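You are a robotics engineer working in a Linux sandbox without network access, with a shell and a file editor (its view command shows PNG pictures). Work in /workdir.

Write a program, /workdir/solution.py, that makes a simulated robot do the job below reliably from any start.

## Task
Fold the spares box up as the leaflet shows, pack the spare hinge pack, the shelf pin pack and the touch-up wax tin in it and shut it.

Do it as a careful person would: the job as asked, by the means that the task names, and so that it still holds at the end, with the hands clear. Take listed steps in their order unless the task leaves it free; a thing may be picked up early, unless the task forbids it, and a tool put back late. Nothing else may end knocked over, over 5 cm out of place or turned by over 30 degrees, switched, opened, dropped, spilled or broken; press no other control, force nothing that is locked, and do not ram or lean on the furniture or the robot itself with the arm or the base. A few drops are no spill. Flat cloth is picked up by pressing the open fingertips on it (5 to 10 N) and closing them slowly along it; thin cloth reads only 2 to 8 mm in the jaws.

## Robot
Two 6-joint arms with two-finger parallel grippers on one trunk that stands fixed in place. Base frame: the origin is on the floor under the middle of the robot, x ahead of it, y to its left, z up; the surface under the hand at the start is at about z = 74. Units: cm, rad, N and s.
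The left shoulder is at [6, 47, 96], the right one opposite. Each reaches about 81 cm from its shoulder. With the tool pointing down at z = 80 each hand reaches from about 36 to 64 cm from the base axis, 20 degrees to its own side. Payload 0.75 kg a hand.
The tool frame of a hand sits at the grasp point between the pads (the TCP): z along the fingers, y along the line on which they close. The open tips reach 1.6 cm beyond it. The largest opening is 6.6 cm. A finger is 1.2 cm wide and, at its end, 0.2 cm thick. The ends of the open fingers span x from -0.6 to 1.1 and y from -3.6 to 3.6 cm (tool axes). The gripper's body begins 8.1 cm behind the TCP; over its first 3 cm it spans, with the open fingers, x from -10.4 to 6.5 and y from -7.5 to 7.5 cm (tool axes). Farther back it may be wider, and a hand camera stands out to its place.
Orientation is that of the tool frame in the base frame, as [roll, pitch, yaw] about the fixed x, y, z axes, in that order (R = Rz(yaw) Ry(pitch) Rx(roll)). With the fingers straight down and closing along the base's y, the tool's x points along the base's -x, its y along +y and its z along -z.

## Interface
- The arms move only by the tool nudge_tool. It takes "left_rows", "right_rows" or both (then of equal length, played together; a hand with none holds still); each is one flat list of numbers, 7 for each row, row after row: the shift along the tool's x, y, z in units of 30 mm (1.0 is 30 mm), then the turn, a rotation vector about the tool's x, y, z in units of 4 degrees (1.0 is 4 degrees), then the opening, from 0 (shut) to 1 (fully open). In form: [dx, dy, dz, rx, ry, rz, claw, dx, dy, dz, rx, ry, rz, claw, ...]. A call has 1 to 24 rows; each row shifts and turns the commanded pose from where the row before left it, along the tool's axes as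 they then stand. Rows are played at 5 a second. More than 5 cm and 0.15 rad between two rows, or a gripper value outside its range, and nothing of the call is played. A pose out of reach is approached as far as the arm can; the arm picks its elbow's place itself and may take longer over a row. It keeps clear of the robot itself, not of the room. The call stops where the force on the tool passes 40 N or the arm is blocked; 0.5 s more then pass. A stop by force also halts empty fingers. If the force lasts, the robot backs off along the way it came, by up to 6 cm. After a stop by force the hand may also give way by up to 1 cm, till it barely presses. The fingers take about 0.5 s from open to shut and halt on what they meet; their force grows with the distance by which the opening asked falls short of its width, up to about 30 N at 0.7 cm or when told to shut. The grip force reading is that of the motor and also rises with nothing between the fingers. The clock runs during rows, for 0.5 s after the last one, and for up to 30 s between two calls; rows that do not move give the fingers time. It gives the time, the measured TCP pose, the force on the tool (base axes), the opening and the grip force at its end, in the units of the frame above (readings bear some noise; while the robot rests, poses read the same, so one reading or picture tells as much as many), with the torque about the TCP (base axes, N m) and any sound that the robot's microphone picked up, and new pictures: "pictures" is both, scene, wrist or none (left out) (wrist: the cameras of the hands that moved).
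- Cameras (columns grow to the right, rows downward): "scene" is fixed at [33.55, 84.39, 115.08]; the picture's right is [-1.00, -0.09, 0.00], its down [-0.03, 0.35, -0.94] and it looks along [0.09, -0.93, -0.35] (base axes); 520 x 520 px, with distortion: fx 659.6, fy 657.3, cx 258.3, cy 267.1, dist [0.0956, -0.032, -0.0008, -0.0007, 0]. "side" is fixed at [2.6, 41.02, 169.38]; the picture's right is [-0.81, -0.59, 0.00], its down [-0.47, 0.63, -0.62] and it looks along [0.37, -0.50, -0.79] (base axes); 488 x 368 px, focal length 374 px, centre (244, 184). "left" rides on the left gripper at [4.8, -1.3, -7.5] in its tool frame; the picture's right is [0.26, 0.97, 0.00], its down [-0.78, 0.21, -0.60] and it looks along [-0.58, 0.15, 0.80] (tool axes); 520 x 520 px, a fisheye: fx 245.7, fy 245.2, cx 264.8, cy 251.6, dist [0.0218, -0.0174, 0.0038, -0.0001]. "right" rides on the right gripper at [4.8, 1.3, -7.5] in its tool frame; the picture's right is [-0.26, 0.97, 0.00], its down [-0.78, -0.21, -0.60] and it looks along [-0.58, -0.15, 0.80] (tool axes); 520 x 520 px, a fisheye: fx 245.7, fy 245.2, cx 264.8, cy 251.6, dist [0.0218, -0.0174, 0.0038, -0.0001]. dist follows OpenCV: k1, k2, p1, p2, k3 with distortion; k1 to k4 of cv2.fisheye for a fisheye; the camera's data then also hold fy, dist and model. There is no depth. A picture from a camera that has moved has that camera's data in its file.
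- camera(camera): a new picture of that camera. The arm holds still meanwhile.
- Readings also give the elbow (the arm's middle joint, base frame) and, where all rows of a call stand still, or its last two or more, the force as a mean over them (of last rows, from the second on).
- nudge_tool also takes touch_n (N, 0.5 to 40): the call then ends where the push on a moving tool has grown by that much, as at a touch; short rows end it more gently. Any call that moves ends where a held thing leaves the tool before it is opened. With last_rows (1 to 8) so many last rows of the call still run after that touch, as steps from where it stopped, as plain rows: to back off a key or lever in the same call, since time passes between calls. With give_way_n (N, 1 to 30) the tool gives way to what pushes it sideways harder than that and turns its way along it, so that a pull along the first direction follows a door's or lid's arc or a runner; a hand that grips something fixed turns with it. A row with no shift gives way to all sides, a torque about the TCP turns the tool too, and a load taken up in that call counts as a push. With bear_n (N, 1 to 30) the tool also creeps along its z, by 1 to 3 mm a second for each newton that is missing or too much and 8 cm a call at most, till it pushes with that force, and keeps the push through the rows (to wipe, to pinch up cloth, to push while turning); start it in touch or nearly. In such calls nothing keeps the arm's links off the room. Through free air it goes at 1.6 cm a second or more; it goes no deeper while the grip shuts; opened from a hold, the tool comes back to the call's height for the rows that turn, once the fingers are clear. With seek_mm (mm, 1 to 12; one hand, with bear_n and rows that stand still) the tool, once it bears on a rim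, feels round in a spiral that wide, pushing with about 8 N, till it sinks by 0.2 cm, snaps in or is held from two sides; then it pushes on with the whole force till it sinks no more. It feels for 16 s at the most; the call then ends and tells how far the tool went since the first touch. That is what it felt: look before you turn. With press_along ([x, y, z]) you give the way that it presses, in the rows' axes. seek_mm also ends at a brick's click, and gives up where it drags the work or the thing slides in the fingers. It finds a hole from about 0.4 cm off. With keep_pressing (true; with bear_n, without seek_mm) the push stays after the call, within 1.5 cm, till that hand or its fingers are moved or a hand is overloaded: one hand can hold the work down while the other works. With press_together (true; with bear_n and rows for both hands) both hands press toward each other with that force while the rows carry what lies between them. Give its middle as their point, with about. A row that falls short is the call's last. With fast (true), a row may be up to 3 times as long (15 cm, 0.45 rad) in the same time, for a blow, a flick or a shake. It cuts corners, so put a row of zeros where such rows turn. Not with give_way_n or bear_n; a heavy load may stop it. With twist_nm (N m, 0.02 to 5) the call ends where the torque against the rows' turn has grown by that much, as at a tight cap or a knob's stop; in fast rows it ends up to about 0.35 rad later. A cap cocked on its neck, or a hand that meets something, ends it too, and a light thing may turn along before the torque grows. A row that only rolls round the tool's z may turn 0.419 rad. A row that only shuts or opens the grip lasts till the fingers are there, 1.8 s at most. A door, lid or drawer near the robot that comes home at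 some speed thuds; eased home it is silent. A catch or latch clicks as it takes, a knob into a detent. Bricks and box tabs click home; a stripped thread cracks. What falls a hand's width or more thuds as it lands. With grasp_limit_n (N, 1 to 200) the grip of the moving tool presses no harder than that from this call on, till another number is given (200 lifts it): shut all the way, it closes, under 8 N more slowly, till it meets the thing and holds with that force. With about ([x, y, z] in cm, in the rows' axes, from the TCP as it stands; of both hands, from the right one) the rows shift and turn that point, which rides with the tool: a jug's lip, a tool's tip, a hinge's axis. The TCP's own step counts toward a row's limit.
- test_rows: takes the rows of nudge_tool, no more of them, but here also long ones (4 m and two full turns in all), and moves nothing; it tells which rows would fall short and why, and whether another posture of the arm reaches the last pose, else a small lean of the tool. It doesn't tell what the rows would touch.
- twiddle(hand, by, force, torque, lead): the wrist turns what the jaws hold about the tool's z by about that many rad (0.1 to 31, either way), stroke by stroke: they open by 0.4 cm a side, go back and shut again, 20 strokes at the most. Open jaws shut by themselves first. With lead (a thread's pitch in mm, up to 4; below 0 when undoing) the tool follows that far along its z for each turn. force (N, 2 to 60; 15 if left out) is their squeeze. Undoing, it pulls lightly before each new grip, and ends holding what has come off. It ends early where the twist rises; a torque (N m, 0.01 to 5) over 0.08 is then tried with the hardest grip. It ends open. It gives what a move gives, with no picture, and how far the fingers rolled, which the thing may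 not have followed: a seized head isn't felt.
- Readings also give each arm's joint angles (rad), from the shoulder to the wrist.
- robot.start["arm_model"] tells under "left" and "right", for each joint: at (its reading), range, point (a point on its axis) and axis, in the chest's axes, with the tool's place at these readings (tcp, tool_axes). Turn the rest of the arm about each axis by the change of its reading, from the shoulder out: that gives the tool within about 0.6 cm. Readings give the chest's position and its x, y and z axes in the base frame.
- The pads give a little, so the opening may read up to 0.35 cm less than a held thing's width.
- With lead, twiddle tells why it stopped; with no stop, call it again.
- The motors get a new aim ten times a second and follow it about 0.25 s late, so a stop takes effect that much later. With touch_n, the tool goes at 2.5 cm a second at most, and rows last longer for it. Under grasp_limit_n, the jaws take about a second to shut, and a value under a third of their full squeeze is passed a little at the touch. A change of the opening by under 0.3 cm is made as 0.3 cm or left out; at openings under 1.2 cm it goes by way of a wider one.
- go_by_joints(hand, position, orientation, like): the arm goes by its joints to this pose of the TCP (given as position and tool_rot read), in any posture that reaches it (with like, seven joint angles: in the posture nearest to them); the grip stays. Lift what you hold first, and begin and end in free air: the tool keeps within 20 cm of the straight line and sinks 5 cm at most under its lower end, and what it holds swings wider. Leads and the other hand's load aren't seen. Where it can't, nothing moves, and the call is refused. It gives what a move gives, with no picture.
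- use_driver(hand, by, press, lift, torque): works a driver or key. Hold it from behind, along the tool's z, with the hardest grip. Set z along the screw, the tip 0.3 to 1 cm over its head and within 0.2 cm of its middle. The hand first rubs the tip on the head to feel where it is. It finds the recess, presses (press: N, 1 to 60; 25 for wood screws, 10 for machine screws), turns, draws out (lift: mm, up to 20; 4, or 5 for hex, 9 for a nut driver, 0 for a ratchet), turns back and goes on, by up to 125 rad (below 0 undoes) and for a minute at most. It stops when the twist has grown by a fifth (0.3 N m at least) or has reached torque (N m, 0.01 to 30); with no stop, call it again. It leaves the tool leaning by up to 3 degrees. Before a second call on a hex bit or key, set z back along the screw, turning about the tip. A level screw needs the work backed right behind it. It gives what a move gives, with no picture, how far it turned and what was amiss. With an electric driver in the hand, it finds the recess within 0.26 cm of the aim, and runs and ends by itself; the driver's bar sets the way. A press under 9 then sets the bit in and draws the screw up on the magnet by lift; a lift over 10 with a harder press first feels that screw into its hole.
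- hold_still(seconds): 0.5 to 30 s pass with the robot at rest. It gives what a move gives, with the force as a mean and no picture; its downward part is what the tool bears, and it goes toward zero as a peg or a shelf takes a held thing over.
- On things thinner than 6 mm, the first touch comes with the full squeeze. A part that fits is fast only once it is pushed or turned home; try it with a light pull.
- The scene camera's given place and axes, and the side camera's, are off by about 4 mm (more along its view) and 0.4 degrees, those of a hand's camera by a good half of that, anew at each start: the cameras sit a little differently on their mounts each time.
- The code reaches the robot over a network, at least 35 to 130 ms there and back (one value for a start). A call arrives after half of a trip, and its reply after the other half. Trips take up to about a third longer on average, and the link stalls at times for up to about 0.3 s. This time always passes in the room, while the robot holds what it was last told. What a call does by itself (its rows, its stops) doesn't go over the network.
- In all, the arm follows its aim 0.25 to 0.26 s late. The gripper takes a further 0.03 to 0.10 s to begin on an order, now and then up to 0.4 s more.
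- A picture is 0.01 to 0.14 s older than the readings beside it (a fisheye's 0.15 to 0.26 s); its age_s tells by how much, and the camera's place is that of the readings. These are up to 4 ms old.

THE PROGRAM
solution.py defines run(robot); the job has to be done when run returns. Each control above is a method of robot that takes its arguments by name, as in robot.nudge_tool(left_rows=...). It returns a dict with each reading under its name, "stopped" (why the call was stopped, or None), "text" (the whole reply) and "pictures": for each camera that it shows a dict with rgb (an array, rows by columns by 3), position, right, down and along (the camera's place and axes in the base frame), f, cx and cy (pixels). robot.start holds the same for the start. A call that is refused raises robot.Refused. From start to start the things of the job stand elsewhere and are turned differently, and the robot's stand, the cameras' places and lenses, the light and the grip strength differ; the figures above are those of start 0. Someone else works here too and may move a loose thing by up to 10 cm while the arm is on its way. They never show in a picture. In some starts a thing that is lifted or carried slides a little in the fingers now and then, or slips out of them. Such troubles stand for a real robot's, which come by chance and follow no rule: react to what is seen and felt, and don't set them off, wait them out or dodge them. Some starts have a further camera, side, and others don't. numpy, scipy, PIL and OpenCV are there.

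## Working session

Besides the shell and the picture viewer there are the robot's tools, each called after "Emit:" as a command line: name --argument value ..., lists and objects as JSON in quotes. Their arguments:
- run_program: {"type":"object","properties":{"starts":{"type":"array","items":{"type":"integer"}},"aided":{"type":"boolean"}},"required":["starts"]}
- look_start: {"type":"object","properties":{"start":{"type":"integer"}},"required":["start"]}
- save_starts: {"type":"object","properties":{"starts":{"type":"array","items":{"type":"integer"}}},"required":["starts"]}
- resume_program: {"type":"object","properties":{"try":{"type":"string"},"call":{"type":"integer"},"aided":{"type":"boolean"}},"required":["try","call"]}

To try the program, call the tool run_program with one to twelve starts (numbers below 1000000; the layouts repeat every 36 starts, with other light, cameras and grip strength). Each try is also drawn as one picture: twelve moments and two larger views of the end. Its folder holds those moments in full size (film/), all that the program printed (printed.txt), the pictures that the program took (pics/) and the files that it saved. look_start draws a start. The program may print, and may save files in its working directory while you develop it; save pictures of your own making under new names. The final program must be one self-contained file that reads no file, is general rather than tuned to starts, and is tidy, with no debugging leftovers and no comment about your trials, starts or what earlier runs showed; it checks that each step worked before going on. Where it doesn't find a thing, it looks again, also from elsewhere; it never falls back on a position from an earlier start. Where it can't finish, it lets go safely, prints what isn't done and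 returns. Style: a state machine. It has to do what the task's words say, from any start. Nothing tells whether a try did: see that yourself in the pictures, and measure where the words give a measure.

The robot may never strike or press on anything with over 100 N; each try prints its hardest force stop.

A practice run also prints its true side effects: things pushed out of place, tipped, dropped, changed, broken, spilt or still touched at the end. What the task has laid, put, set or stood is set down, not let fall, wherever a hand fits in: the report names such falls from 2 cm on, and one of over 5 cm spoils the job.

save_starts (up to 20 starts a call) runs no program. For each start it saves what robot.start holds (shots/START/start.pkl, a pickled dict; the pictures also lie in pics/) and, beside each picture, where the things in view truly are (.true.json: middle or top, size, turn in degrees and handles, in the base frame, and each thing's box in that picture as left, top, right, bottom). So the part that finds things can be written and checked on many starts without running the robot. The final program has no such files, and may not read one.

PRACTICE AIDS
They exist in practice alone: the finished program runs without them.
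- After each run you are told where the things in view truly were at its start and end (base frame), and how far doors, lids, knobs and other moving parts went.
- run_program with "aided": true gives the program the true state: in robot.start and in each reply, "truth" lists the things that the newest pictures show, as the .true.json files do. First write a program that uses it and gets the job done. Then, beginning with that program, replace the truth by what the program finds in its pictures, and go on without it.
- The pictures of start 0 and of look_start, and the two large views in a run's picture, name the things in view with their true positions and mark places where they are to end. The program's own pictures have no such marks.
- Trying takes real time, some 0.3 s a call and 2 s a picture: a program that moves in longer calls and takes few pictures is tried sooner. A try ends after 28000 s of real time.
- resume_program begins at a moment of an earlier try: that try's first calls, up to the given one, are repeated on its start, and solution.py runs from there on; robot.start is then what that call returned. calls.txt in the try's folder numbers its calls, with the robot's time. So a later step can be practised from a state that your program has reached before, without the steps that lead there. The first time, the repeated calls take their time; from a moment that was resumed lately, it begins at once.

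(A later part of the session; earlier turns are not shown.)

```bash
cd /workdir; cat src/e_moves.py
```

```text
# ---------------------------------------------------------------------------------- moves
# Each move takes the box as last seen and a hand, and begins and ends in free air. `end` is -1 for
# the hand that works from the front wall's end of the box and 1 for the one at the lid's end.

def raised(pose, height):
    """The pose with its tips at this height over the table."""
    return pose._replace(p=np.array([*pose.p[:2], TABLE + height]))


def drawn_back(pose, by):
    return pose._replace(p=pose.p - by * pose.R[:, 2])


def press(box, hand, end, v, lean, force=18., u=0., z=CARD):
    """Puts the shut fingertips on the card and keeps pressing. It ends in touch."""
    pose = box.hand(u, v, z + .6 * sin(lean), (0, -end), lean)
    pose = pose._replace(R=pose.R @ hand.easing(pose))
    hand.go(pose._replace(p=pose.p + 8 * Z))
    hand.go(pose._replace(p=pose.p + Z), step=1.5, rest=0)
    hand.go(pose, step=.3, rest=0)
    hand.bear(-force * Z)


def clamp(box, hand, end, u, v, lean):
    """Grips a standing side at its foot and keeps pressing it on the table. It ends in touch."""
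    def at(height, w):
        return box.hand(9.65 * u, v, height + .6 * sin(lean), (0, -end), lean, w)

    hand.go(at(8, 4.5))
    hand.go(at(1.2, 4.5), step=1.5, rest=0)
    hand.go(at(.8, 4.5), at(.8, 0), grasp_limit_n=200)
    hand.go(at(CARD, 0), step=.3, rest=0)
    hand.bear(-16 * Z)


def let_go(hand):
    """Ends a press or a clamp."""
    hand.bear(0 * Z)
    if hand.width > .1:
        hand.grip(3)
    hand.shift(9 * Z, step=1.5, rest=0)


def waypoints(box, place):
    far = max(np.linalg.norm((place - box.place)[:2]) / 1.2, abs(place[2] - box.place[2]) / 3, 1)
    return [box.moved(box.place + t * (place - box.place)) for t in span(0, 1, 1 / far)]


def drag(box, hand, place, end, v, lean):
    """Shifts the box under the fingertips; this can't turn it."""
    press(box, hand, end, v, lean, 10)
    way = np.array([*(place - box.place)[:2], 0])
    hand.load = -10 * Z + 5 * unit(way)
    hand.shift(way + .4 * unit(way), step=.7, rest=2)
    hand.settle(unit(way), .25)
    hand.relax()
    hand.bear(0 * Z)
    hand.shift(9 * Z, step=1.5, rest=0)


def slide(box, hand, place, u, v, camera, lean):
    """Takes a standing wall by its faces and slides the box to a place."""
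    hand.go(box.hand(u, v, 9, camera, lean, 4.5))
    hand.go(box.hand(u, v, 3, camera, lean, 4.5), step=1.2, rest=0)
    hand.grip(0, rest=2, grasp_limit_n=200)
    hand.play([stop.hand(u, v, 3, camera, lean) for stop in waypoints(box, place)], rest=2)
    hand.grip(3.5)
    hand.shift(6 * Z, step=1.5, rest=0)


def prise(box, hand, name, camera, along, dip, top):
    """Pins the card beside a crease with one finger, and prises the panel up with the other.

    Rolled back by `dip` degrees, the hand has one tip on the card and the other on the table;
    from there it rolls on to `top`. The jaws close only a little, in case the card slips out.
    Near its shoulder the arm is stiffer, and is asked for less.
    """
    cut, rest = Section(box, name, camera, along), box[name]
    edge = cut.length * cos(rest) + CARD / 2 * sin(rest)
    above = cut.hand(cut.at(1.5, 8), 0, OPEN)
    hand.go(above)
    hand.go(*(cut.hand(cut.at(edge + .55, z), -6, OPEN, 1) for z in (8, 1.5)), step=1.2, rest=0)
    hand.go(cut.hand(cut.at(edge + .55, .7), -6, OPEN, 1), step=.4)
    hand.settle(cut.out, .2)
    hand.go(*(cut.hand(cut.at(edge + x, z), -6, OPEN, 1) for x, z in ((.55, -.1), (-.2, 0))), step=.25, rest=2)
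    pivot = cut.at((hand.pose.p - cut.origin) @ cut.out - OPEN / 2, .2)
    hand.relax()
    hand.load = -np.interp(np.linalg.norm((pivot - hand.shoulder)[:2]), (25, 35, 46), (14, 22, 28)) * Z
    pinch = [cut.hand(pivot, roll, OPEN - .1, -1)._replace(w=w) for roll, w in
             ((-dip, 6.2), (-dip, 6.2), (.4 - dip, 5.8), (.9 - dip, 5.8), (0, 5.4), (2, 5.4))]
    hand.play([cut.hand(pivot, -dip, OPEN, -1)] * 5 + pinch, rest=0, grasp_limit_n=10)
    w = hand.width
    least = w - .5 - top / 24
    hand.play([cut.hand(pivot + .15 * sin(roll) * Z, roll, w, -1)._replace(w=least) for roll in span(2, top, 4.2)])
    if hand.width > least + .2 and hand.squeeze > 1.5:
        hand.play([cut.hand(pivot, roll, w, -1)._replace(w=hand.width - .6) for roll in span(top, .36 * top, 6)],
                  rest=0)
        hand.relax()
        hand.play([hand.aim] * 2 + [hand.aim._replace(w=OPEN)] * 2, rest=0)
    hand.relax()
    hand.shift(2 * Z, step=.6, rest=0)
    hand.go(above, step=1.5, rest=0)


def fold_over(box, hand, name, camera, along, lean, top, dwell):
    """Leads a raised panel over with one pad, far past upright, since the card springs back."""
    cut, rest, w = Section(box, name, camera, along), box[name], 6.5
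    R, radius = box.hand(0, 0, 0, camera, lean).R, cut.length - 1.3

    def at(angle, clear=0.):
        x, z = radius * cos(angle), CARD / 2 + radius * sin(angle) - CARD / 2 * cos(angle)
        if angle <= 90:
            x = cut.length * cos(angle)
            z = max(.7, cut.length * sin(angle) - np.interp(angle, (30, 90), (2, 1.2)))
        return Pose(cut.at(x + CARD / 2 * sin(angle) + clear - w / 2, z), R, w)

    hand.go(raised(at(rest, .9), 8))
    hand.go(at(rest, .9), step=1.2, rest=0)
    hand.go(at(rest), step=.4, rest=0)
    hand.play([at(angle) for angle in span(rest, 95, 5)], rest=0)
    hand.load = 5 * cut.way(205)
    hand.play([at(angle) for angle in span(95, top - 12, 5)], rest=0)
    hand.load = 4 * cut.way(top + 90)
    hand.play([at(angle) for angle in span(top - 12, top, 3)], rest=2)
    hand.settle(cut.way(top + 90), .15, 0)
    hand.wait(dwell)
    hand.relax()
    hand.play([at(angle) for angle in span(top, min(75, top - 70), 7)], rest=0)
    hand.go(raised(hand.aim, 8), rest=0)


def sweep_ear(box, hand, name, lean, top):
    """Sweeps an ear of a standing side into the box with the back of the shut fingers."""
    u, v = np.sign(PANELS[name].crease[:2])

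    def at(angle):
        clear = 1.15 * abs(cos(angle)) + 1.2 * abs(sin(angle)) + CARD / 2
        return box.hand(u * (9.65 - 3.8 * sin(angle) + clear * cos(angle)),
                        v * (8.32 + 3.8 * cos(angle) + clear * sin(angle)), 3.3, (0, -v), lean)

    angle = box[name] - 20
    hand.go(raised(at(angle), 8))
    hand.go(at(angle), step=1.2, rest=0)
    for goal in (max(100, angle + 10), top):
        hand.load = 3 * box.way(-u * cos(goal - 15), -v * sin(goal - 15))
        hand.play([at(a) for a in span(angle, goal, 6)])
        angle = goal
    hand.wait(15)
    hand.relax()
    hand.play([at(a) for a in span(top, 60, 8)], rest=0)
    hand.go(raised(hand.aim, 8), rest=0)


def wall_section(box):
    """The front wall's crease, its points at a radius and angle, and where the inner wall ends."""
    cut = Section(box, "front wall", (-1, 0))
    _, v, z = box.local(box.folded(np.array([[0, -19.55, CARD / 2]])))[0]
    return cut, lambda radius, angle: cut.at(0, CARD / 2) + radius * cut.way(angle), (-8.65 - v, z)


def lift_front_wall(box, hand):
    """Takes the raised inner wall by its faces and swings the front wall up by it."""
    cut, arc, _ = wall_section(box)

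    def at(angle, w, clear=0.):
        slope = np.interp(angle, (0, 75), (50, 100))
        return cut.hand(arc(6, angle) + (3.1 + clear) * cut.way(slope), slope - 90, w)

    hand.go(at(0, OPEN, 6))
    hand.go(at(0, OPEN), step=.8, rest=0)
    hand.go(at(0, 0), rest=4, grasp_limit_n=200)
    hand.play([at(angle, 0) for angle in span(0, 75, 4)])
    hand.wait(2)
    hand.play([at(angle, 0) for angle in span(75, 40, 5)], rest=0)
    hand.go(at(40, 5), at(40, 5, 4), step=1., rest=0)


def break_wall_top(box, hand):
    """Grips the wall deep by its faces and rolls the wrist, which breaks its stiff top crease."""
    cut, arc, (x, z) = wall_section(box)
    slowly = dict(step=.7, angle=4, rest=0, grasp_limit_n=200)
    hand.go(cut.hand(cut.at(x + .1, z + 2), -20, 5))
    hand.go(*(cut.hand(arc(4.6, a), roll, w) for a, roll, w in
              ((42, -20, 4), (42, -20, 2), (45, -20, 0), (45, -19, 0))), **slowly)
    hand.go(cut.hand(arc(4.8, 35), 0), cut.hand(arc(5, 25), 20), **slowly)
    hand.load = -3 * Z
    hand.go(cut.hand(arc(5.1, 17), 35), cut.hand(arc(5.1, 15), 48), **slowly)
    hand.wait(8)
    hand.relax()
    hand.go(cut.hand(arc(5.3, 26), 15), cut.hand(arc(5.5, 28), 15, 5), **slowly)
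    hand.go(cut.hand(cut.at(7.2, 2.2), 0, OPEN, 1), cut.hand(cut.at(7.2, 10), 0, OPEN, 1), step=1., rest=0)


def roll_wall_over(box, hand):
    """Leads the front wall up with the outer finger and the inner wall down with the inner one.

    The inner wall's end has to scrape over the floor, so a weak grip is helped by jiggling.
    Gives the thickness to which the walls were squeezed.
    """
    cut, arc, _ = wall_section(box)
    slowly = dict(step=.7, angle=4, rest=0, grasp_limit_n=200)

    def lead(angle):
        return cut.hand(arc(4.7, angle) + CARD / 2 * cut.way(angle - 90),
                        np.interp(angle, (30, 85), (-25, -40)), OPEN, 1)

    first = max(25, box["front wall"] - 15)
    if first == 25:
        hand.go(cut.hand(cut.at(7.2, 10), 0, OPEN, 1))
        hand.go(cut.hand(cut.at(7.2, 2.2), 0, OPEN, 1), cut.hand(cut.at(6, 1.8), -25, OPEN, 1), **slowly)
    else:
        hand.go(drawn_back(lead(first), 8))
    hand.go(*map(lead, np.linspace(first, 88, 5)), **slowly)
    for x, z, roll, w, less, load in ((.2, 4.8, -40, 4.2, 0, 0), (.14, 4.8, -20, 3.8, 0, 0),
                                      (.14, 4.6, 0, 3.4, .1, 2), (.2, 2.5, 0, 3.3, 0, 2), (.2, .75, 0, 3.3, 0, 0),
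                                      (.14, .75, 0, 2.4, .3, 0), (.14, .75, 0, 1, 1, 0)):
        hand.load = -load * Z
        hand.go(cut.hand(cut.at(x, z), roll, w, 1)._replace(w=w - less), **slowly)
    hand.grip(0, rest=3)
    for _ in range(8):
        if hand.width > 1:
            hand.go(raised(hand.aim, 1.7), hand.aim, step=.3, rest=2)
    thickness = hand.width
    hand.grip(max(2.5, thickness + .8))
    hand.shift(8 * Z, step=1., rest=0)
    return thickness


def lock_wall(box, hand, height, roll):
    """Squeezes the doubled wall and rocks it, so that its tabs click into their slots."""
    cut = Section(box, "front wall", (-1, 0))
    hand.go(cut.hand(cut.at(-.35, 9), 0, 5))
    hand.go(cut.hand(cut.at(-.35, height), 0, 5), step=1., rest=0)
    hand.play([hand.aim._replace(w=w) for w in (3, 2, 1.3, .7, 0)], rest=3, grasp_limit_n=200)
    hand.go(cut.hand(hand.aim.p, roll), angle=2, rest=2)
    hand.go(cut.hand(hand.aim.p, 0), angle=2)
    hand.grip(3)
    hand.shift(7 * Z, step=1.2, rest=0)


def lid_section(box):
    """The back wall's crease, and where the lid ends as a radius and an angle about it."""
    _, v, z = box.local(box.folded(np.array([[0, 30.2, CARD / 2]])))[0] - (0, 8.65, CARD / 2)
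    return Section(box, "back wall", (-1, 0)), np.hypot(v, z), np.degrees(np.arctan2(z, v))


def on_flap_faces(cut, radius, angle, slope, w=0., out=2.2):
    """The jaws across the flap, which leaves the lid's end (at a radius and angle) at a slope."""
    return cut.hand(cut.at(0, CARD / 2) + radius * cut.way(angle) + out * cut.way(slope), slope - 90, w)


def take_flap(box, hand, slope):
    """Grips the flap by its faces. It ends in touch."""
    def at(w, out):
        return on_flap_faces(*lid_section(box), slope, w, out)

    hand.go(at(OPEN, 9))
    hand.go(at(OPEN, 3.1), step=.8)
    hand.go(at(1.5, 3.1), rest=3, grasp_limit_n=200)
    hand.go(at(1.5, 2.2), step=.4)
    hand.grip(0, rest=3)


def raise_back_wall(box, hand):
    """Stands the back wall and the lid up, then lays them back so that the lid can be worked."""
    cut, first = lid_section(box)[0], max(50, box["flap"])
    take_flap(box, hand, first)
    arc = [on_flap_faces(cut, 21.62, angle, np.interp(angle, (0, 92), (first, 80)))
           for angle in np.linspace(0, 92, 32)]
    hand.play(arc, rest=2)
    hand.wait(2)
    hand.play(arc[::-1])
    hand.wait(15)
    hand.go(*(on_flap_faces(cut, 21.62, 0, first, 3, out) for out in (2.2, 8)), step=1., rest=0)


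def crease_lid(box, hand):
    """Lifts the lid off the pinned back wall, so that it stays far enough up to get under it."""
    cut, rest, flap = Section(box, "lid", (-1, 0)), box["lid"], box["flap"]
    take_flap(box, hand, rest + flap)

    def at(angle, w=0., out=2.2):
        return on_flap_faces(cut, 16.32, angle, min(angle + flap, 112), w, out)

    hand.play([at(angle) for angle in span(rest, 58, 3)])
    hand.wait(8)
    hand.play([at(angle) for angle in span(58, 25, 4)])
    hand.go(at(25, 5), at(25, 5, 8), rest=0)


def stand_lid_up(box, hand):
    """Gets under the lid's end and swings it upright."""
    cut, radius, rest = lid_section(box)
    x, z = max(radius * cos(rest), 17), np.clip(radius * sin(rest) - 2.5, .45, 4)
    lean, first, reach = min(62, 46 + 5 * z), np.degrees(np.arctan2(z, x - 1)), np.hypot(z, x - 1)

    def at(angle):
        r = np.interp(angle, (first, first + 12, 65), (reach, reach - 2, 14))
        return cut.hand(cut.at(0, CARD / 2) + r * cut.way(angle) + .2 * cut.way(angle - 90),
                        -np.interp(angle, (first, first + 12, 50, 90), (lean, 66, 66, 50)))

    hand.go(cut.hand(cut.at(x + 3.5, z + 10), -lean))
    hand.go(cut.hand(cut.at(x + 3.5, z), -lean), cut.hand(cut.at(x - 1, z), -lean), step=1.2)
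    hand.play([at(angle) for angle in span(first, 89, 3)], rest=2)


def astride_fold(box, gap):
    """Open jaws on the fold between back wall and lid, with the lid `gap` degrees from shut.

    The upper finger brings the lid down, and the back wall up with it. The lower one passes the
    fold well outside, then closes in to keep the back wall upright.
    """
    cut = lid_section(box)[0]
    fold = cut.at(0, CARD / 2) + 5.3 * cut.way(min(90, 123 - gap))
    lean = np.interp(gap, (0, 10, 20, 36, 50), (30, 32, 36.5, 46, 42))
    return cut.hand(fold + 5 * cut.way(180 - gap) + CARD / 2 * cut.way(90 - gap), -lean,
                    np.interp(gap, (28, 36), (5.95, 6.5)), -1)


def lid_gap(box):
    """By how many degrees the lid is short of level."""
    return 180 - box["back wall"] - box["lid"]


def bring_lid_over(box, hand, gap):
    """Brings the lid over till it is `gap` degrees from shut. It ends in touch."""
    astride = astride_fold(box, 68)
    stand_lid_up(box, hand)
    hand.go(Pose(astride.p - OPEN / 2 * lid_section(box)[0].way(-42), astride.R, 0), astride, step=1.)
    hand.play([astride_fold(box, g) for g in span(68, gap, 2.5)], rest=3)


def on_flap(box, gap, flap, radius):
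    """Shut fingers with their upper corner on the flap, at a radius from its crease."""
    cut = lid_section(box)[0]
    p = cut.at(0, 5.44) + 16.32 * cut.way(180 - gap) + radius * cut.way(180 - gap + flap)
    p = p + CARD / 2 * cut.way(90 - gap + flap) - box.way(0, .4, .4)
    return box.hand(*box.local(p), (0, 1), 45)


def press_home(box, hand, deeper=0.):
    """Presses the lid's end down flush with the walls, and holds it there till the creases take it."""
    def at(z):
        return box.hand(0, -5.8, z + .6 * sin(30), (0, 1), 30)

    hand.go(at(14))
    hand.go(at(9), step=1.5, rest=0)
    hand.go(at(5.45 - deeper), step=.4)
    hand.settle(Z, .15)
    hand.wait(20)
    hand.relax()
    hand.go(at(14), step=1.2, rest=0)


def tuck_reach(box, hand):
    """The poses that the hand at the front needs for tucking the flap in."""
    hand.go(*(on_flap(box, *pose) for pose in ((28, 20, 4), (26, 108, 3.1), (10, 108, 1.6))))
```

```bash
cd /workdir; sed -n 90,365p src/c_sight.py
```

```text
    def sees(self, pixels):
        return self.read(self.blind, pixels, 1, 0) == 0


Edges = namedtuple("Edges", "panel cut faint points pixels normals pull")


def visible_edges(view, box, among=slice(None)):
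    """The edge points of the box at which this view should show card giving way to brown."""
    points, outs, normals = (part[among] for part in box.rim())
    panel, cut = SHAPE.panel[among], SHAPE.cut[among]
    distance = np.linalg.norm(view.eye - points, axis=1, keepdims=True)
    toward = (view.eye - points) / distance
    facing = (normals * toward).sum(1, keepdims=True)
    across = np.cross(np.cross(outs, normals), toward)
    across /= np.linalg.norm(across, axis=1, keepdims=True)
    across *= np.sign((across * outs).sum(1, keepdims=True))
    face = np.sign(facing) * normals
    points = points + CARD / 2 * np.where(cut[:, None], face, across)
    band = -CARD * (face * across).sum(1) * view.focus[0] / distance[:, 0]     # its width in pixels
    own = np.arange(len(NAMES))[:, None] == panel
    inside = np.where(own, -np.inf, box.hits(view.eye, points - .2 * across)).max(0)
    behind = np.where(own, -np.inf, box.hits(view.eye, points + .25 * across))
    beyond, backdrop = behind.max(0), box.turns[behind.argmax(0), 2, 2]
    brink = (facing[:, 0] < 0) & (face[:, 2] > .5) & (np.abs(backdrop) < .4)    # a lit top before a dim wall
    faint = ~cut & (np.isfinite(beyond) | (points[:, 2] < TABLE + .6))          # these may be lost in shadow
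    pixels = view.project(points)
    keep = (view.sees(pixels) & (inside < .2) & (beyond < .4 - .2 * ~brink) & (np.abs(facing[:, 0]) > .12)
            & (np.isinf(beyond) | cut & (band > 1.3) | brink))
    points, pixels, across = points[keep], pixels[keep], across[keep]
    slopes = np.stack([view.project(points + .01 * way) - pixels for way in (X, Y, Z)], 2) * 100
    along = np.einsum("nij,nj->ni", slopes, np.cross(outs, normals)[keep])
    ways = along[:, ::-1] * (1, -1) / np.linalg.norm(along, axis=1, keepdims=True)
    pull = np.einsum("ni,nij->nj", ways, slopes)
    sign = np.sign((pull * across).sum(1, keepdims=True))
    return Edges(panel[keep], cut[keep], faint[keep], points, pixels, ways * sign, pull * sign)


def match_edges(view, edges, reach):
    """How far out (pixels) the picture has each edge, and how clearly (0 to 1)."""
    steps = np.arange(-reach - 2, reach + 2.1, .5)
    pixels = edges.pixels[:, None] + steps[:, None] * edges.normals[:, None]
    values = view.read(view.card, pixels)
    inner, outer = np.maximum(values[:, :-6], values[:, 1:-5]), values[:, 5:-1]
    steps = steps[3:-3]
    clear = np.clip((inner - outer) / np.maximum(inner, .3) * 1.7, 0, 1) * (inner > .12)
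    clear *= view.sees(pixels[:, 3:-3])
    drop = values[:, 1:-5] - values[:, 5:-1]
    peaks = (drop[:, 1:-1] >= drop[:, :-2]) & (drop[:, 1:-1] > drop[:, 2:])
    best = (peaks * (clear * np.exp(-.5 * (steps / reach) ** 2))[:, 1:-1]).argmax(1) + 1
    rows = np.arange(len(best))
    before, top, after = (drop[rows, best + k] for k in (-1, 0, 1))
    fine = .25 * (before - after) / np.minimum(before - 2 * top + after, -1e-6)
    return steps[best] + np.clip(fine, -.5, .5), clear[rows, best] * peaks[rows, best - 1]


def agreement(view, box, among=slice(None), reach=2.):
    """For each edge that should be seen: its panel, how well the picture bears it out, its weight."""
    edges = visible_edges(view, box, among)
    found, clear = match_edges(view, edges, reach)
    fits = clear * np.exp(-.5 * (found / reach) ** 2)
    return edges.panel, fits, np.where(edges.faint, np.maximum(fits, .2), 1)


PLACE, ANGLES, JITTER = slice(30, 33), slice(33, 47), slice(47, 53)
SURE = 3            # degrees of doubt under which a crease's angle counts as known
UNSURE = 5          # and from which it has to be searched for

Fit = namedtuple("Fit", "quality support state spread seen")


class Tracker:
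    """A Kalman filter on the arms' joint offsets, their cameras' seats and the box's state."""

    def __init__(self, arms):
        self.arms = list(arms)
        self.flip = 1
        self.mean = np.zeros(53)
        hand = [.01, .008, .008, .04, .04, .04] + [.17] * 3 + [.003] * 3 + [.3, .15, .12]
        self.spread = np.diag(np.square(hand * 2 + [9, 9, 30] + [.2] * 14 + [0] * 6))

    @property
    def box(self):
        return Box(self.mean[PLACE], self.mean[ANGLES], self.flip)

    def likely_boxes(self):
        """The box with its very doubtful creases at angles all over their likely range."""
        doubts = np.sqrt(np.diag(self.spread)[ANGLES])
        doubts[doubts <= 8] = 0
        return [Box(self.mean[PLACE], self.mean[ANGLES] + k * doubts, self.flip)
                for k in ((-2, -1, 0, 1, 2) if doubts.any() else (0,))]

    def hand(self, arm):
        """Where the state has an arm's joint offsets, its camera's slip and its stand."""
        first = 15 * self.arms.index(arm)
        return slice(first, first + 6), slice(first + 6, first + 12), slice(first + 12, first + 15)

    def forget(self, where, doubt):
        index = np.arange(len(self.mean))[where]
        self.spread[index] = self.spread[:, index] = 0
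        self.spread[index, index] = np.square(doubt)

    def expect(self, name, angle, doubt):
        """Notes that a crease has been worked, and about where it should have come to rest."""
        index = ANGLES.start + CREASES.index(name)
        self.mean[index] = angle
        self.forget([index], doubt)

    def loosen(self, place, angles):
        """Allows for the box having shifted, and for these creases having moved by so much."""
        more = np.zeros(len(self.mean))
        more[PLACE] = place, place, 4 * place
        more[ANGLES] = [angles.get(name, .1 + .8 * (abs(angle) > 1.5)) for name, angle in self.box.angles.items()]
        self.spread += np.diag(more ** 2)

    def doubt(self, name):
        index = ANGLES.start + CREASES.index(name)
        return np.sqrt(self.spread[index, index])

    def adopt(self, mean, spread):
        self.mean, self.spread = mean, spread
        for arm in self.arms:
            arm.offset, _, arm.stand = (mean[part].copy() for part in self.hand(arm))

    def touch(self, arm, height):
        """Learns from the fingertips being at a known height."""
        tip, _, pivots, hinges = arm.forward(arm.angles + arm.offset)
        slope = np.zeros(len(self.mean))
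        joints, _, stand = self.hand(arm)
        slope[joints], slope[stand] = np.cross(hinges, tip - pivots)[:, 2], Z
        gain = self.spread @ slope / (slope @ self.spread @ slope + .04 ** 2)
        self.adopt(self.mean + gain * (height - tip[2]), self.spread - np.outer(gain, slope @ self.spread))

    def stage(self, view, state):
        """Puts the camera where this state has it, and gives the state's box."""
        joints, slip, stand = self.hand(view.arm)
        view.locate(state[joints], state[slip] + state[JITTER], state[stand])
        return Box(state[PLACE], state[ANGLES], self.flip)

    def place_camera(self, view):
        """Puts the camera of any picture where the present state has it."""
        view.locate(*(self.mean[part] for part in self.hand(view.arm)))

    def slopes(self, view, box, edges):
        """How many pixels each edge point moves out for each unit of the state."""
        def about(pivots, hinges):
            return np.einsum("nj,nkj->nk", edges.pull, np.cross(hinges, edges.points[:, None] - pivots))

        joints, slip, stand = self.hand(view.arm)
        result = np.zeros((len(edges.points), len(self.mean)))
        result[:, joints], result[:, stand] = -about(view.pivots, view.hinges), -edges.pull
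        result[:, slip] = result[:, JITTER] = -np.hstack([edges.pull @ view.tool, about(view.eye, view.tool.T)])
        result[:, PLACE] = np.hstack([edges.pull[:, :2], np.radians(about(box.origin, Z))])
        pivots = np.einsum("kij,kj->ki", box.turns, [p.crease for p in PANELS.values()]) + box.shifts
        outs = np.einsum("kij,kj->ki", box.turns, [p.out for p in PANELS.values()])
        swings = about(pivots, np.cross(outs, box.turns[:, :, 2])) * MOVES[:, edges.panel].T
        result[:, ANGLES] = np.radians(swings[:, 1:])
        return result

    def refine(self, view, state, reaches, trusted):
        """Fits the state to the edges of the trusted panels."""
        prior = np.linalg.inv(self.spread)
        for reach in reaches:
            box = self.stage(view, state)
            edges = visible_edges(view, box, trusted[SHAPE.panel])
            found, clear = match_edges(view, edges, reach)
            slopes, step = self.slopes(view, box, edges), np.zeros(len(state))
            for scale in np.maximum(reach / np.arange(1.5, 5), .9):
                miss = (found - slopes @ step) / scale
                weights = clear ** 2 * np.where(edges.cut, .3, .1) / (scale * (1 + miss ** 2)) ** 2
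                sureness = prior + slopes.T @ (weights[:, None] * slopes)
                step = np.linalg.solve(sureness, slopes.T @ (weights * found) - prior @ (state - self.mean))
            state = state + step
        return state, np.linalg.inv(sureness)

    def scan(self, view, state, names, trusted):
        """Tries one crease at all its likely angles, or two together more coarsely."""
        index = [ANGLES.start + CREASES.index(name) for name in names]
        doubts, grids, coarse = np.array([self.doubt(name) for name in names]), [], 1.7 ** (len(names) - 1)
        for name, mean, doubt in zip(names, self.mean[index], doubts):
            reach, most = (3 * doubt, 100) if name in ("back wall", "lid") else (max(2.5 * doubt, 48), 150)
            angles = np.arange(mean - reach, mean + reach, coarse * (1.3 if name == "lid" else 2.5))
            grids.append(angles[(angles > (-50 if "ear" in name else -8)) & (angles < most)])
        faces = SHAPE.faces[(MOVES[NAMES.index(names[0])] & trusted)[SHAPE.label(SHAPE.faces)]]

        def score(angles):
            state[index] = angles
            box = self.stage(view, state)
            _, fits, weights = agreement(view, box, trusted[SHAPE.panel], 2.5 * coarse)
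            return ((fits - .35) @ weights - 1.5 * view.off_card(box.folded(faces)).sum()
                    - 3 * np.log1p(((angles - self.mean[index]) / doubts) ** 2 / 3).sum())

        state[index] = max(itertools.product(*grids), key=score)

    def search(self, view, reach, twist):
        """The state with the box where its outline fits best, within so many cm and degrees."""
        state = self.mean.copy()
        box = self.stage(view, state)
        points, outs, _ = box.rim()
        around = (points + 1.6 * outs)[SHAPE.cut][::3]
        around = around[np.isinf(box.hits(view.eye, around).max(0))]
        points = np.vstack([box.folded(SHAPE.faces[::3]), around]) - box.origin
        signs = np.where(np.arange(len(points)) < len(points) - len(around), 1, -1.5)
        image = cv2.GaussianBlur(view.whiteness, (0, 0), 2)
        steps = np.linspace(-reach, reach, 2 * min(int(reach), 13) + 1)
        places = box.origin + np.array([(x, y, 0) for x in steps for y in steps])
        best = -np.inf
        for yaw in np.arange(-twist, twist + .1, 4.):
            pixels = view.project(places[:, None] + points @ spin(Z, yaw).T)
            scores = view.read(image, pixels, order=0) @ signs
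            if scores.max() > best:
                best, state[PLACE] = scores.max(), [*places[scores.argmax(), :2], box.place[2] + yaw]
        return state

    def fit(self, view, state, reaches):
        """Fits the state to a picture: first the panels that are well known, then the others."""
        def placed():
            return np.array([not set(lineage(name)) & set(doubtful) for name in NAMES])

        doubtful = [name for name in CREASES if self.doubt(name) >= UNSURE]
        state, spread = self.refine(view, state, reaches, placed())
        while doubtful:
            names = [doubtful.pop(0)]
            if names == ["back wall"] and "lid" in doubtful:
                names.append(doubtful.pop(doubtful.index("lid")))
            self.scan(view, state, names, placed())
            state, spread = self.refine(view, state, (3,), placed())
        state, spread = self.refine(view, state, (4, 3, 2.5), placed())
        box = self.stage(view, state)
        panels, fits, weights = agreement(view, box)
        support, expected = (np.bincount(panels, values, len(NAMES)) for values in (fits * weights, weights))
        seen = {name for group in (np.eye(len(NAMES)), MOVES)
                for name, good in zip(NAMES, group @ support > np.maximum(3, group @ expected / 2)) if good}
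        surprise = (state - self.mean) @ np.linalg.solve(self.spread, state - self.mean)
        lid = box.folded(SHAPE.faces[SHAPE.label(SHAPE.faces) == NAMES.index("lid")])
        quality = (support.sum() / (expected.sum() + 10) - max(0, surprise - 60) / 300
                   - max(0, 2 * view.off_card(lid).mean() - .1))
        return Fit(quality, support.sum(), state, spread, seen)

    def adopt_fit(self, view, fit):
        """Takes the fit over, but for the doubtful creases that the picture doesn't show."""
        guesses = [(name, angle, self.doubt(name)) for name, angle in self.box.angles.items()]
        self.adopt(fit.state, fit.spread)
        self.stage(view, fit.state)
        for name, angle, doubt in guesses:
            if doubt >= UNSURE and name not in fit.seen:
                self.expect(name, angle, doubt)
            elif doubt >= UNSURE and self.doubt(name) >= SURE:
                self.expect(name, self.box[name], max(UNSURE, self.doubt(name)))

    def see(self, view, reach=0):
        """Takes in a picture; with a reach (cm), the box is looked for that far off if need be."""
        self.mean[JITTER] = 0
        self.forget(JITTER, [.06] * 3 + [.002] * 3)
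        fit = self.fit(view, self.mean.copy(), (14, 9, 6, 4))
        if fit.quality < .7 and reach:
            loose = copy.copy(self)
            loose.spread = self.spread.copy()
            loose.forget(PLACE, [9, 9, 30])
            found = self.search(view, reach, 44)
            near, far = (tracker.fit(view, found.copy(), (20, 14, 9, 6, 4)) for tracker in (self, loose))
            far = far._replace(quality=(far.quality - .04) * (far.support > 50))
            fit = max(fit, near, far, key=lambda f: f.quality)
        self.quality = fit.quality
        if fit.quality > .55:
            self.adopt_fit(view, fit)
        return fit.quality > .55

    def worth(self, view, names):
        """How much a picture from an imagined view would tell of the box's place and these creases."""
        box = self.stage(view, self.mean)
        edges = visible_edges(view, box)
        wanted = [*range(PLACE.start, PLACE.stop), *(ANGLES.start + CREASES.index(n) for n in names)]
        slopes = self.slopes(view, box, edges)[edges.cut][:, wanted] * ([.1, .1, .5] + [1.5] * len(names))
        doubts = np.diag(np.linalg.inv(.05 * slopes.T @ slopes + .02 * np.eye(len(wanted))))
        return -np.log(doubts + .1).sum() + np.log(1 + edges.cut.sum())
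```

```bash
cd /workdir; cat src/f_bench.py
```

```text
# ---------------------------------------------------------------------------------- the bench

EYE = np.array([4.8, 0, -9.1])      # about where a hand's camera is, in tool axes from the tips
CRAMPED = 26.                       # this near its shoulder, an arm is too stiff for work on the table
SLIDE = 2.2                         # how far an item may slide down in the fingers and still be held
HOME = np.array([38., -4, 0])       # where the box is within easy reach of both hands
WALL, COVER = ("front wall", "wall top", "inner wall"), ("back wall", "lid", "flap")
WALL_GRIPS = {"front wall": (0, -8.33, ((-1, 0), (1, 0))),
              "near side": (-9.65, 0, ((0, 1), (0, -1))), "far side": (9.65, 0, ((0, 1), (0, -1)))}


class Act:
    """A move with the hand that is to make it."""

    def __init__(self, move, hand, *details):
        self.move, self.hand, self.details = move, hand, details

    def creases(self):
        """The creases that the move works."""
        if self.move in (lift_front_wall, break_wall_top, roll_wall_over, lock_wall):
            return WALL[::2]
        if self.move in (raise_back_wall, crease_lid, bring_lid_over):
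            return COVER
        return [detail for detail in self.details if isinstance(detail, str)]

    def rehearse(self, box):
        ghost = Ghost(self.hand)
        self.move(box, ghost, *self.details)
        return ghost

    def poses(self, box):
        return self.rehearse(box).poses


Plan = namedtuple("Plan", "cost carrier in_the_way")


def sample(poses):
    return poses[::max(1, len(poses) // 14)] + poses[-1:]


def leeway(hand, poses, shifts=STILL):
    """How much nearer to its platform the robot would let the hand come at these poses."""
    return PLATFORM.gap(hand_points([hand.reckoned(pose) for pose in poses]), shifts) - 1.1


def peering(eye, target, camera):
    """The open hand with its camera at `eye`, pointing at the target."""
    R = axes(np.subtract(target, eye), camera)
    return Pose(eye - R @ EYE, R, OPEN)


class Bench:
    """What is on the table, and how to get about, look at things and find room to work."""

    def __init__(self, robot):
        self.rig = Rig(robot)
        self.tracker = Tracker(self.rig.hands)
        self.items = items()
        self.solids, self.edge, self.bare = [PLATFORM], None, None
        self.views = {}         # each hand's newest picture
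        self.holders = set()    # the hands that are holding the box
        self.packed = set()

    @property
    def box(self):
        return self.tracker.box

    @property
    def loose(self):
        return [item for item in self.items if item.centre is not None and item not in self.packed]

    def hand(self, end):
        """The hand on the side of the front wall (-1) or of the lid (1)."""
        return self.rig.hands[0 if end * self.tracker.flip > 0 else 1]

    def other(self, hand):
        return self.rig.hands[hand is self.rig.hands[0]]

    # ------------------------------------------------------------------ getting about

    def relief(self, without=None):
        """A function that gives the height of the highest thing near each of some points."""
        points = np.vstack([box.cloud() for box in self.tracker.likely_boxes()]
                           + [item.points() for item in self.items if item.centre is not None and item is not without])
        heights = np.full((200, 200), TABLE, np.float32)

        def cells(at):
            return tuple(np.clip(np.rint(at[:, :2] + (50, 100)), 0, 199).astype(int).T)

        np.maximum.at(heights, cells(points), points[:, 2])
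        heights = cv2.dilate(heights, cv2.getStructuringElement(cv2.MORPH_ELLIPSE, (7, 7)))
        return lambda at: heights[cells(at)]

    def clearance(self, hand, poses, cargo=NOTHING):
        """By how much a hand at these poses keeps off the furniture and the other hand."""
        other, points = self.other(hand), hand_points(poses, cargo)
        elbow, wrist = other.forward(other.angles + other.offset)[2][2:4]
        body = np.vstack([hand_points([other.pose]), np.linspace(elbow, wrist, 10)])
        return min(cKDTree(body).query(points)[0].min() - 3, leeway(hand, poses)[0],
                   *(solid.gap(points)[0] - .8 for solid in self.solids))

    def route(self, hand, goal, item=None, cargo=NOTHING):
        """A path through free air to above the goal, as low as the things on the table allow."""
        start, relief, headroom = hand.aim, self.relief(item), 1.2 + SLIDE * bool(item)
        ways = [[start, goal]]
        for x, z in ((34, 0), (28, 0), (34, 90), (28, 98)):
            stops = [pose._replace(p=np.array([x, pose.p[1], max(z, start.p[2], goal.p[2])]))
                     for pose in (start, goal)]
            ways += [[start, stops[0], stops[1], goal],
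                     [start, stops[0], stops[0]._replace(R=goal.R), goal],
                     [start, stops[1]._replace(R=start.R), stops[1], goal]]
        best = min(-.7, self.clearance(hand, [start], cargo) - .5), None
        for stops in ways:
            try:
                path = [start] + [pose for a, b in zip(stops, stops[1:]) for pose in hand.sweep(a, b)]
            except Fault:
                continue
            clouds = [hand_points([pose], cargo) for pose in path]
            heights = maximum_filter1d([pose.p[2] + (relief(cloud) + headroom - cloud[:, 2]).max()
                                        for pose, cloud in zip(path, clouds)], 3)
            path = [raised(pose, max(height, pose.p[2]) - TABLE) for pose, height in zip(path, heights)]
            if all(hand.inverse(pose) is not None for pose in path):
                clear = self.clearance(hand, path[1:], cargo)
                best = max(best, (clear, path), key=lambda way: way[0])
                if clear > 0:
                    break
        if best[1] is None:
            raise Fault(f"no free way for the {hand.name} hand to {np.round(goal.p)}")
        return best[1]

    def travel(self, hand, goal):
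        if strides(hand.aim, goal, .3, 1) > 1 or hand.aim.w != goal.w:
            hand.play(self.route(hand, goal) + [goal], rest=0)

    def park(self, hand):
        if hand not in self.holders:
            side = np.sign(hand.shoulder[1])
            self.travel(hand, Pose(np.array([30, 40 * side, 96]), axes(-Z, -X), OPEN))

    def free(self, hand):
        """Lets go of the card and draws the hand back into free air."""
        hand.relax()
        points = hand_points([hand.pose])
        with suppress(Fault):
            if (points[:, 2] - self.relief()(points)).min() < 2 or hand.width > .1 and hand.squeeze > 3:
                hand.grip(min(OPEN, hand.width + 2 * (hand.width > .1)), rest=3)
                hand.shift(7 * unit(Z - hand.aim.R[:, 2]), step=1.)
        with suppress(Fault):
            hand.anchor()

    # ------------------------------------------------------------------ looking

    def picture(self, hand):
        aim = hand.aim
        hand.play([aim], rest=2)
        if strides(hand.pose, aim, .8, 3) > 1:
            hand.anchor()
            hand.go(aim, rest=3)
        picture = self.rig.robot.camera(camera=hand.name)["pictures"][hand.name]
        self.views[hand] = View(hand, picture, hand in self.views and self.views[hand].tones)
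        return self.views[hand]

    def vantages(self, hand, target, distance, tilts):
        """Poses in free air from which the hand's camera sees the target, each with its joints' way there."""
        box, relief, now = self.box, self.relief(), hand.angles + hand.offset
        for tilt in tilts:
            for bearing in range(0, 360, 60) if tilt else [0]:
                eye = target + distance * box.way(sin(tilt) * sin(bearing), sin(tilt) * cos(bearing), cos(tilt))
                for camera in ((-1, 0), (0, 1), (0, -1), (1, 0)):
                    pose = peering(eye, target, box.way(*camera))
                    q, points = hand.inverse(pose), hand_points([pose])
                    if (q is not None and q[4] > .4 and abs(q[5]) < 2.6 and self.clearance(hand, [pose]) > 1
                            and (points[:, 2] - relief(points)).min() > 1.5):
                        yield pose, np.abs(q - now).sum()

    def tour(self, hand, ranked, count):
        """Takes pictures from the first few of these poses that differ well from each other."""
        been = []
        for pose in ranked:
            if len(been) < count and all(strides(pose, old, 8, 50) > 1 for old in been):
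                try:
                    path = self.route(hand, pose)
                except Fault:
                    continue
                been.append(pose)
                hand.play(path + [pose], rest=0)
                yield self.picture(hand)

    def knows(self, names):
        return all(self.tracker.doubt(name) < SURE for name in names)

    def look(self, hand, *names, here=True):
        """Finds the box's place and the angles of these creases, from elsewhere if need be; gives the picture."""
        if here and self.tracker.see(self.picture(hand)) and self.knows(names):
            return self.views[hand]
        box = self.box
        rim = box.rim()[0][np.isin(SHAPE.panel, [0, *map(NAMES.index, names)])]
        target = (2 * rim[-len(rim) // 3:].mean(0) + box.origin) / 3 if names else box.at(0, 0, 3)
        for hand in [hand] + [self.other(hand)] * (not self.holders):
            self.park(self.other(hand))
            for distance in (23, 33):
                options = [(self.tracker.worth(self.views[hand].imagined(pose), names) - .5 * way, pose)
                           for pose, way in self.vantages(hand, target, distance, (0, 20, 40))]
                options.sort(key=lambda option: -option[0])
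                for view in self.tour(hand, [pose for _, pose in options], 2):
                    if self.tracker.see(view, 13) and self.knows(names):
                        return view
        raise Fault("can't make out the " + (" and the ".join(names) or "box"))

    def perform(self, act):
        """Goes to where a move begins, makes sure of the box's place from there, and makes it."""
        self.park(self.other(act.hand))
        self.travel(act.hand, act.poses(self.box)[0])
        if not self.tracker.see(self.picture(act.hand)):
            self.look(act.hand, here=False)
        if self.hand_slack(act, self.box)[0] < -1.4 or not self.feasible([act], self.box, .02):
            raise Fault("the box has been moved")
        self.travel(act.hand, act.poses(self.box)[0])
        box = self.box
        self.tracker.loosen(.25 if self.holders else .5, {})
        try:
            return act.move(box, act.hand, *act.details)
        except Fault:
            self.tracker.loosen(1, dict.fromkeys(act.creases(), 20))
            raise

    @contextmanager
    def holding(self, act):
        """One hand holds the box down meanwhile."""
        self.perform(act)
        self.holders.add(act.hand)
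        yield
        lifted = act.hand.aim._replace(p=act.hand.aim.p + 9 * Z)
        if self.clearance(act.hand, [act.hand.aim, lifted]) < 1:
            self.park(self.other(act.hand))
        let_go(act.hand)
        self.holders.remove(act.hand)

    # ------------------------------------------------------------------ finding room

    def traces(self, acts, box, stops=()):
        """The points that the hands and the box pass."""
        return np.vstack([hand_points(sample(act.poses(box))) for act in acts]
                         + [place.cloud()[::2] for place in (box, *stops)])

    def box_slack(self, boxes, shifts=STILL):
        """For each shift of them, how many cm of room and table these boxes have to spare."""
        card = np.vstack([box.cloud()[::2] for box in boxes])
        feet = np.array([box.at(u, v) for box in boxes for u in (-7, 7) for v in (-8, 14)])
        return np.min([solid.gap(card, shifts) - .4 for solid in self.solids] + [self.edge.gap(feet, shifts) - 1], 0)

    def hand_slack(self, act, box, shifts=STILL):
        """For each shift of the box, how many cm of room and reach the hand has to spare in an act."""
        hand, ghost = act.hand, act.rehearse(box)
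        points = hand_points(sample(ghost.poses))
        tips = np.array([pose.p for pose in ghost.poses]) - hand.shoulder + shifts[:, None]
        wrists = tips - hand.hand * np.array([pose.R[:, 2] for pose in ghost.poses])
        return np.min([*(solid.gap(points, shifts) - 1.1 for solid in self.solids),
                       self.edge.gap(points[points[:, 2] < TABLE + .7], shifts) - 1,
                       REACH - np.linalg.norm(wrists, axis=2).max(1),
                       (np.linalg.norm(tips[..., :2], axis=2).min(1) - CRAMPED) / 4,
                       leeway(hand, sample(ghost.pushes), shifts) - .7], 0)

    def slack(self, acts, box, shifts=STILL):
        return np.min([self.box_slack([box], shifts), *(self.hand_slack(act, box, shifts) for act in acts)], 0)

    def feasible(self, acts, box, margin=.08):
        """Whether the joints' ranges allow these acts, with a margin (rad)."""
        for act in acts:
            angles = [act.hand.inverse(pose, margin) for pose in act.poses(box)]
            if any(q is None or q[4] < .12 + margin for q in angles) or np.abs(np.diff(angles, axis=0)).max() > 4:
                return False
        return True

    def in_the_way(self, acts, box, stops=()):
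        points = self.traces(acts, box, stops)
        return {item for item in self.loose if item.solid().gap(points)[0] < 1.2}

    def carriers(self, place):
        """The acts that might take the box to a place."""
        box = self.box
        walls = [name for name in WALL_GRIPS if 75 < box[name] < 105]
        if "front wall" in walls:
            walls = ["front wall"]
        for along, lean, end, name in itertools.product((0, 5), (0, 20), (-1, 1), walls):
            u, v, cameras = WALL_GRIPS[name]
            for camera in cameras:
                yield Act(slide, self.hand(end), place, u - along * (not u), v + end * along * (not v), camera, lean)
        if box["front wall"] < 15 and place[2] == box.place[2]:
            for v, lean in ((6, 12), (6, 28), (0, 20), (12, 20), (-6, 20), (18, 20)):
                for end in (-1, 1):
                    yield Act(drag, self.hand(end), place, end, v, lean)

    def carrier(self, place, stops):
        """The act that has the most room for taking the box to a place, and how many cm it lacks."""
        box, best = self.box, (None, 1.1)
        squeeze = max(0, min(0, self.box_slack([box])[0]) - self.box_slack(stops)[0])
        for act in self.carriers(place):
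            lack = max(squeeze, -self.hand_slack(act, box)[0])
            if lack < best[1] and self.feasible([act], box):
                best = act, lack
            if best[1] < .2:
                break
        return best

    def plan(self, acts, bother=2):
        """The cheapest way to get room for these acts: where to take the box and what to put aside.

        The more `bother` it is to move the box, the less room will do.
        """
        box = self.box
        best = Plan(np.inf, None, set())
        spare = self.slack(acts, box)[0]
        if spare > -.8 - bother / 120 and self.feasible(acts, box):
            blocking = self.in_the_way(acts, box)
            best = Plan(8 * len(blocking) + 40 * max(0, -spare), None, blocking)
            if best.cost == 0:
                return best
        turnable = any(75 < box[name] < 105 for name in WALL_GRIPS)
        home = HOME * (1, box.flip, 1)
        shifts = np.array([(x, y, 0) for x in np.arange(27, 52, .75) for y in np.arange(-28, 22, 2.)]) - home
        options = []
        for yaw in [box.place[2], *range(-36, 37, 4)] if turnable else box.place[2:]:
            turned = box.moved(home + (0, 0, yaw))
            places, spare = turned.place + shifts, self.slack(acts, turned, shifts)
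            points = self.traces(acts, turned)
            costs = (bother + 4 * np.maximum(0, 1.5 - spare) + 40 * np.maximum(0, -spare)
                     + sum(8 * (item.solid().gap(points, shifts) < 2) for item in self.loose)
                     + .1 * np.linalg.norm((places - box.place) * (1, 1, .3), axis=1)
                     + .15 * np.linalg.norm((places - home) * (1, 1, .5), axis=1))
            options += [(cost, place) for cost, place, fits in zip(costs, places, spare > -.8) if fits]
        options.sort(key=lambda option: option[0])
        unturned = [(cost, place) for cost, place in options[120:] if place[2] == box.place[2]]
        for cost, place in options[:120:2] + unturned[:20:2]:
            if cost < best.cost and self.feasible(acts, box.moved(place)):
                stops = waypoints(box, place)[::-3]
                carrier, lack = self.carrier(place, stops)
                if carrier:
                    there = self.in_the_way(acts, box.moved(place))
                    underway = self.in_the_way([carrier], box, stops)
                    best = min(best, Plan(cost + 10 * lack + 8 * len(underway - there), carrier, there | underway),
                               key=lambda plan: plan.cost)
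        return best

    def arrange(self, *acts, then=()):
        """Makes room for these acts, and for those that follow if it can, by moving the box and the items."""
        if not acts:
            return
        for bother in (2, 2, 8, 20, 40, 60):
            plan = self.plan(acts + then, bother)
            if then and plan.cost > 40:
                plan = min(plan, self.plan(acts, bother), key=lambda option: option.cost)
            if plan.cost == np.inf:
                raise Fault("no room to work")
            for item in plan.in_the_way:
                self.put_aside(item)
            if not plan.carrier:
                return
            self.perform(plan.carrier)
            self.tracker.mean[PLACE] = plan.carrier.details[0]
            self.tracker.forget(PLACE, [2, 2, 6])
            self.look(plan.carrier.hand)
        raise Fault("the box won't go where there is room")

    # ------------------------------------------------------------------ the loose things

    def sweep_table(self, hand):
        """Pictures of the table from high up: the middle, the back, the front and the hand's own end."""
        side = np.sign(hand.shoulder[1])
        self.park(self.other(hand))
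        for eye, target in (((33, 8, 114), (39, 0)), ((35, 12, 114), (58, 0)), ((33, 14, 112), (24, 4)),
                            ((34, 38, 114), (37, 42)), ((38, 38, 114), (62, 38))):
            self.travel(hand, peering(np.array(eye) * (1, side, 1), (target[0], target[1] * side, TABLE), -X))
            yield self.picture(hand)

    def sight(self, item, view, within=.15):
        """Whether the picture shows the item well enough to grasp it."""
        self.tracker.place_camera(view)
        item.error = np.inf
        item.spot(view)
        return item.error < within

    def locate(self, item):
        """Finds an item: where it was last seen, else all over the table."""
        for within in (.15, .25, .35):
            if item.centre is not None:
                hand = self.nearest(item)
                self.park(self.other(hand))
                for distance in (24, 34):
                    options = sorted(self.vantages(hand, item.centre, distance, (0, 20, 38)),
                                     key=lambda option: option[1] + 5 * option[0].R[2, 2])
                    before = item.centre
                    views = self.tour(hand, [pose for pose, _ in options], 2)
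                    if any(self.sight(item, view, within) for view in views):
                        return
                if item.error < np.inf and np.linalg.norm(item.centre - before) > 3:
                    continue
            item.error = np.inf
            for hand in self.rig.hands:
                for view in self.sweep_table(hand):
                    item.spot(view)
        raise Fault("can't find the " + item.name)

    def nearest(self, item):
        return min(self.rig.hands, key=lambda hand: np.linalg.norm(hand.shoulder - item.centre))

    def grasps(self, item, hand):
        """The most upright poses in which the hand can take the item across its width, the best first."""
        others = [other.solid() for other in self.loose if other is not item]
        card = cKDTree(self.box.cloud())
        yaws = item.yaw + np.arange(0, 360, 30 if item.round else 180)
        for lean, roll in sorted(itertools.product(range(0, 41, 8), (0, 6, 12)), key=lambda t: t[0] + 2.5 * t[1]):
            centre = item.centre + (max(.6, item.lying[2] - 2.2) + .6 * sin(lean) + 2.3 * sin(roll)) * Z
            found = []
            for yaw, ahead, aside in itertools.product(yaws, {lean, -lean}, {roll, -roll}):
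                along, across, _ = spin(Z, yaw).T
                pose = Pose(centre, axes(along * sin(ahead) + across * sin(aside) - Z * cos(lean), along), OPEN)
                points, q = hand_points([pose]), hand.inverse(pose)
                if (q is not None and abs(q[5]) < 2.8 and self.clearance(hand, [pose]) > 0
                        and np.linalg.norm(pose.p - hand.hand * pose.R[:, 2] - hand.shoulder) < REACH + .5):
                    room = min(card.query(points)[0].min() - .5, *(s.gap(points)[0] for s in others), 1)
                    found.append((abs(q[5]) - 4 * room, pose))
            if found:
                return [pose for _, pose in sorted(found, key=lambda option: option[0])]
        raise Fault("can't reach the " + item.name)

    def approach(self, item, hand):
        """Brings the hand right above an item, looks at it from there and gives the pose for grasping it."""
        for _ in range(4):
            self.park(self.other(hand))
            aimed, before = self.grasps(item, hand)[0], item.centre
            self.travel(hand, drawn_back(aimed, 9))
            if not self.sight(item, self.picture(hand)):
                self.locate(item)
            if np.linalg.norm(item.centre - before) < 1.5:
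                self.park(self.other(hand))
                self.travel(hand, drawn_back(aimed, 9))
                return min(self.grasps(item, hand), key=lambda pose: strides(pose, aimed, 1, 1))
        raise Fault(f"the {item.name} won't keep still")

    def pick(self, item, hand):
        """Takes hold of an item, after a last look with the fingers about to pass it."""
        doubted = None
        for _ in range(4):
            grasp = self.approach(item, hand)
            hand.go(drawn_back(grasp, item.lying[2] + 1))
            hand.settle(grasp.R[:, :2].T, .2)
            view = self.picture(hand)
            self.tracker.place_camera(view)
            if item.stays(view) or doubted is not None and np.linalg.norm(item.centre - doubted) < .7:
                break
            doubted = item.centre
            hand.go(drawn_back(grasp, 9))
        else:
            raise Fault(f"the {item.name} won't keep still")
        hand.go(grasp, step=.8)
        if hand.pose.p[2] > grasp.p[2] + 1:
            raise Fault("a finger has landed on the " + item.name)
        hand.grip(0, rest=4, grasp_limit_n=20)
        hand.relax()
        if not -.8 < hand.width - item.lying[1] < .5:
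            raise Fault("missed the " + item.name)

    def carry(self, item, hand, goal):
        """Carries the held item low over the table and sets it down with the hand at `goal`.

        The grip is eased for the last of the way, so that an item that has slid down can slide back.
        """
        start, width = hand.aim, hand.width
        cargo = (item.points() - start.p) @ start.R
        path = self.route(hand, goal, item, cargo)
        try:
            hand.play(path + glide(path[-1], [goal._replace(p=goal.p + SLIDE * Z)], 1.2), carrying=True)
            hand.settle((X, Y), .2)
            hand.grip(0, rest=3, grasp_limit_n=5)
            hand.go(goal, step=.3, carrying=True)
        finally:
            shift = goal.R @ start.R.T
            item.centre = (hand.pose.p + shift @ (item.centre - start.p)) * (1, 1, 0) + TABLE * Z
            item.yaw += np.degrees(turn_of(shift)[2])
        if hand.width < width - 1:
            raise Fault("lost the " + item.name)
        hand.grip(min(OPEN, width + 1), rest=3)
        hand.relax()
        hand.shift(-8 * goal.R[:, 2], step=1.2, rest=0)

    @contextmanager
    def in_hand(self, item, hand):
        """Picks an item up, and puts it back if it can't be set down as planned."""
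        self.pick(item, hand)
        origin = hand.aim
        try:
            yield
        except Fault:
            if hand.squeeze > 3 and hand.width > item.lying[1] - 1:
                self.carry(item, hand, origin)
            raise

    def put_aside(self, item):
        """Sets an item down on bare table, out of the way of the box and within easy reach."""
        self.locate(item)
        hand = self.nearest(item)
        with self.in_hand(item, hand):
            self.carry(item, hand, self.free_spot(item, hand))

    def free_spot(self, item, hand):
        start = hand.aim
        taken = cKDTree(np.vstack([self.box.cloud(), *(o.points() for o in self.loose if o is not item)]))
        ring = np.array([(7 * cos(a), 7 * sin(a), 0) for a in range(0, 360, 30)])
        spots = [np.array([x, y * np.sign(hand.shoulder[1]), TABLE])
                 for x in range(30, 56, 3) for y in range(24, 60, 3)]
        spots = [spot for spot in spots if (self.bare.query(spot + ring)[0] < 1).mean() > .85
                 and taken.query(spot)[0] > 9.5 and all(solid.gap(spot + ring + 6 * Z)[0] > 3 for solid in self.solids)]
        spots.sort(key=lambda spot: .15 * np.linalg.norm(spot - item.centre) - min(abs(spot[1]), 50))
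        along = unit(start.R[:, 0] * (1, 1, 0))
        level = axes(start.R[:, 2] - np.cross(Z, along) * (np.cross(Z, along) @ start.R[:, 2]), along)
        for spot in spots:
            goal = Pose(spot + (start.p - item.centre), level, 0)
            if hand.inverse(goal) is not None and self.clearance(hand, [goal]) > 0:
                return goal
        raise Fault("nowhere to put the " + item.name)
```

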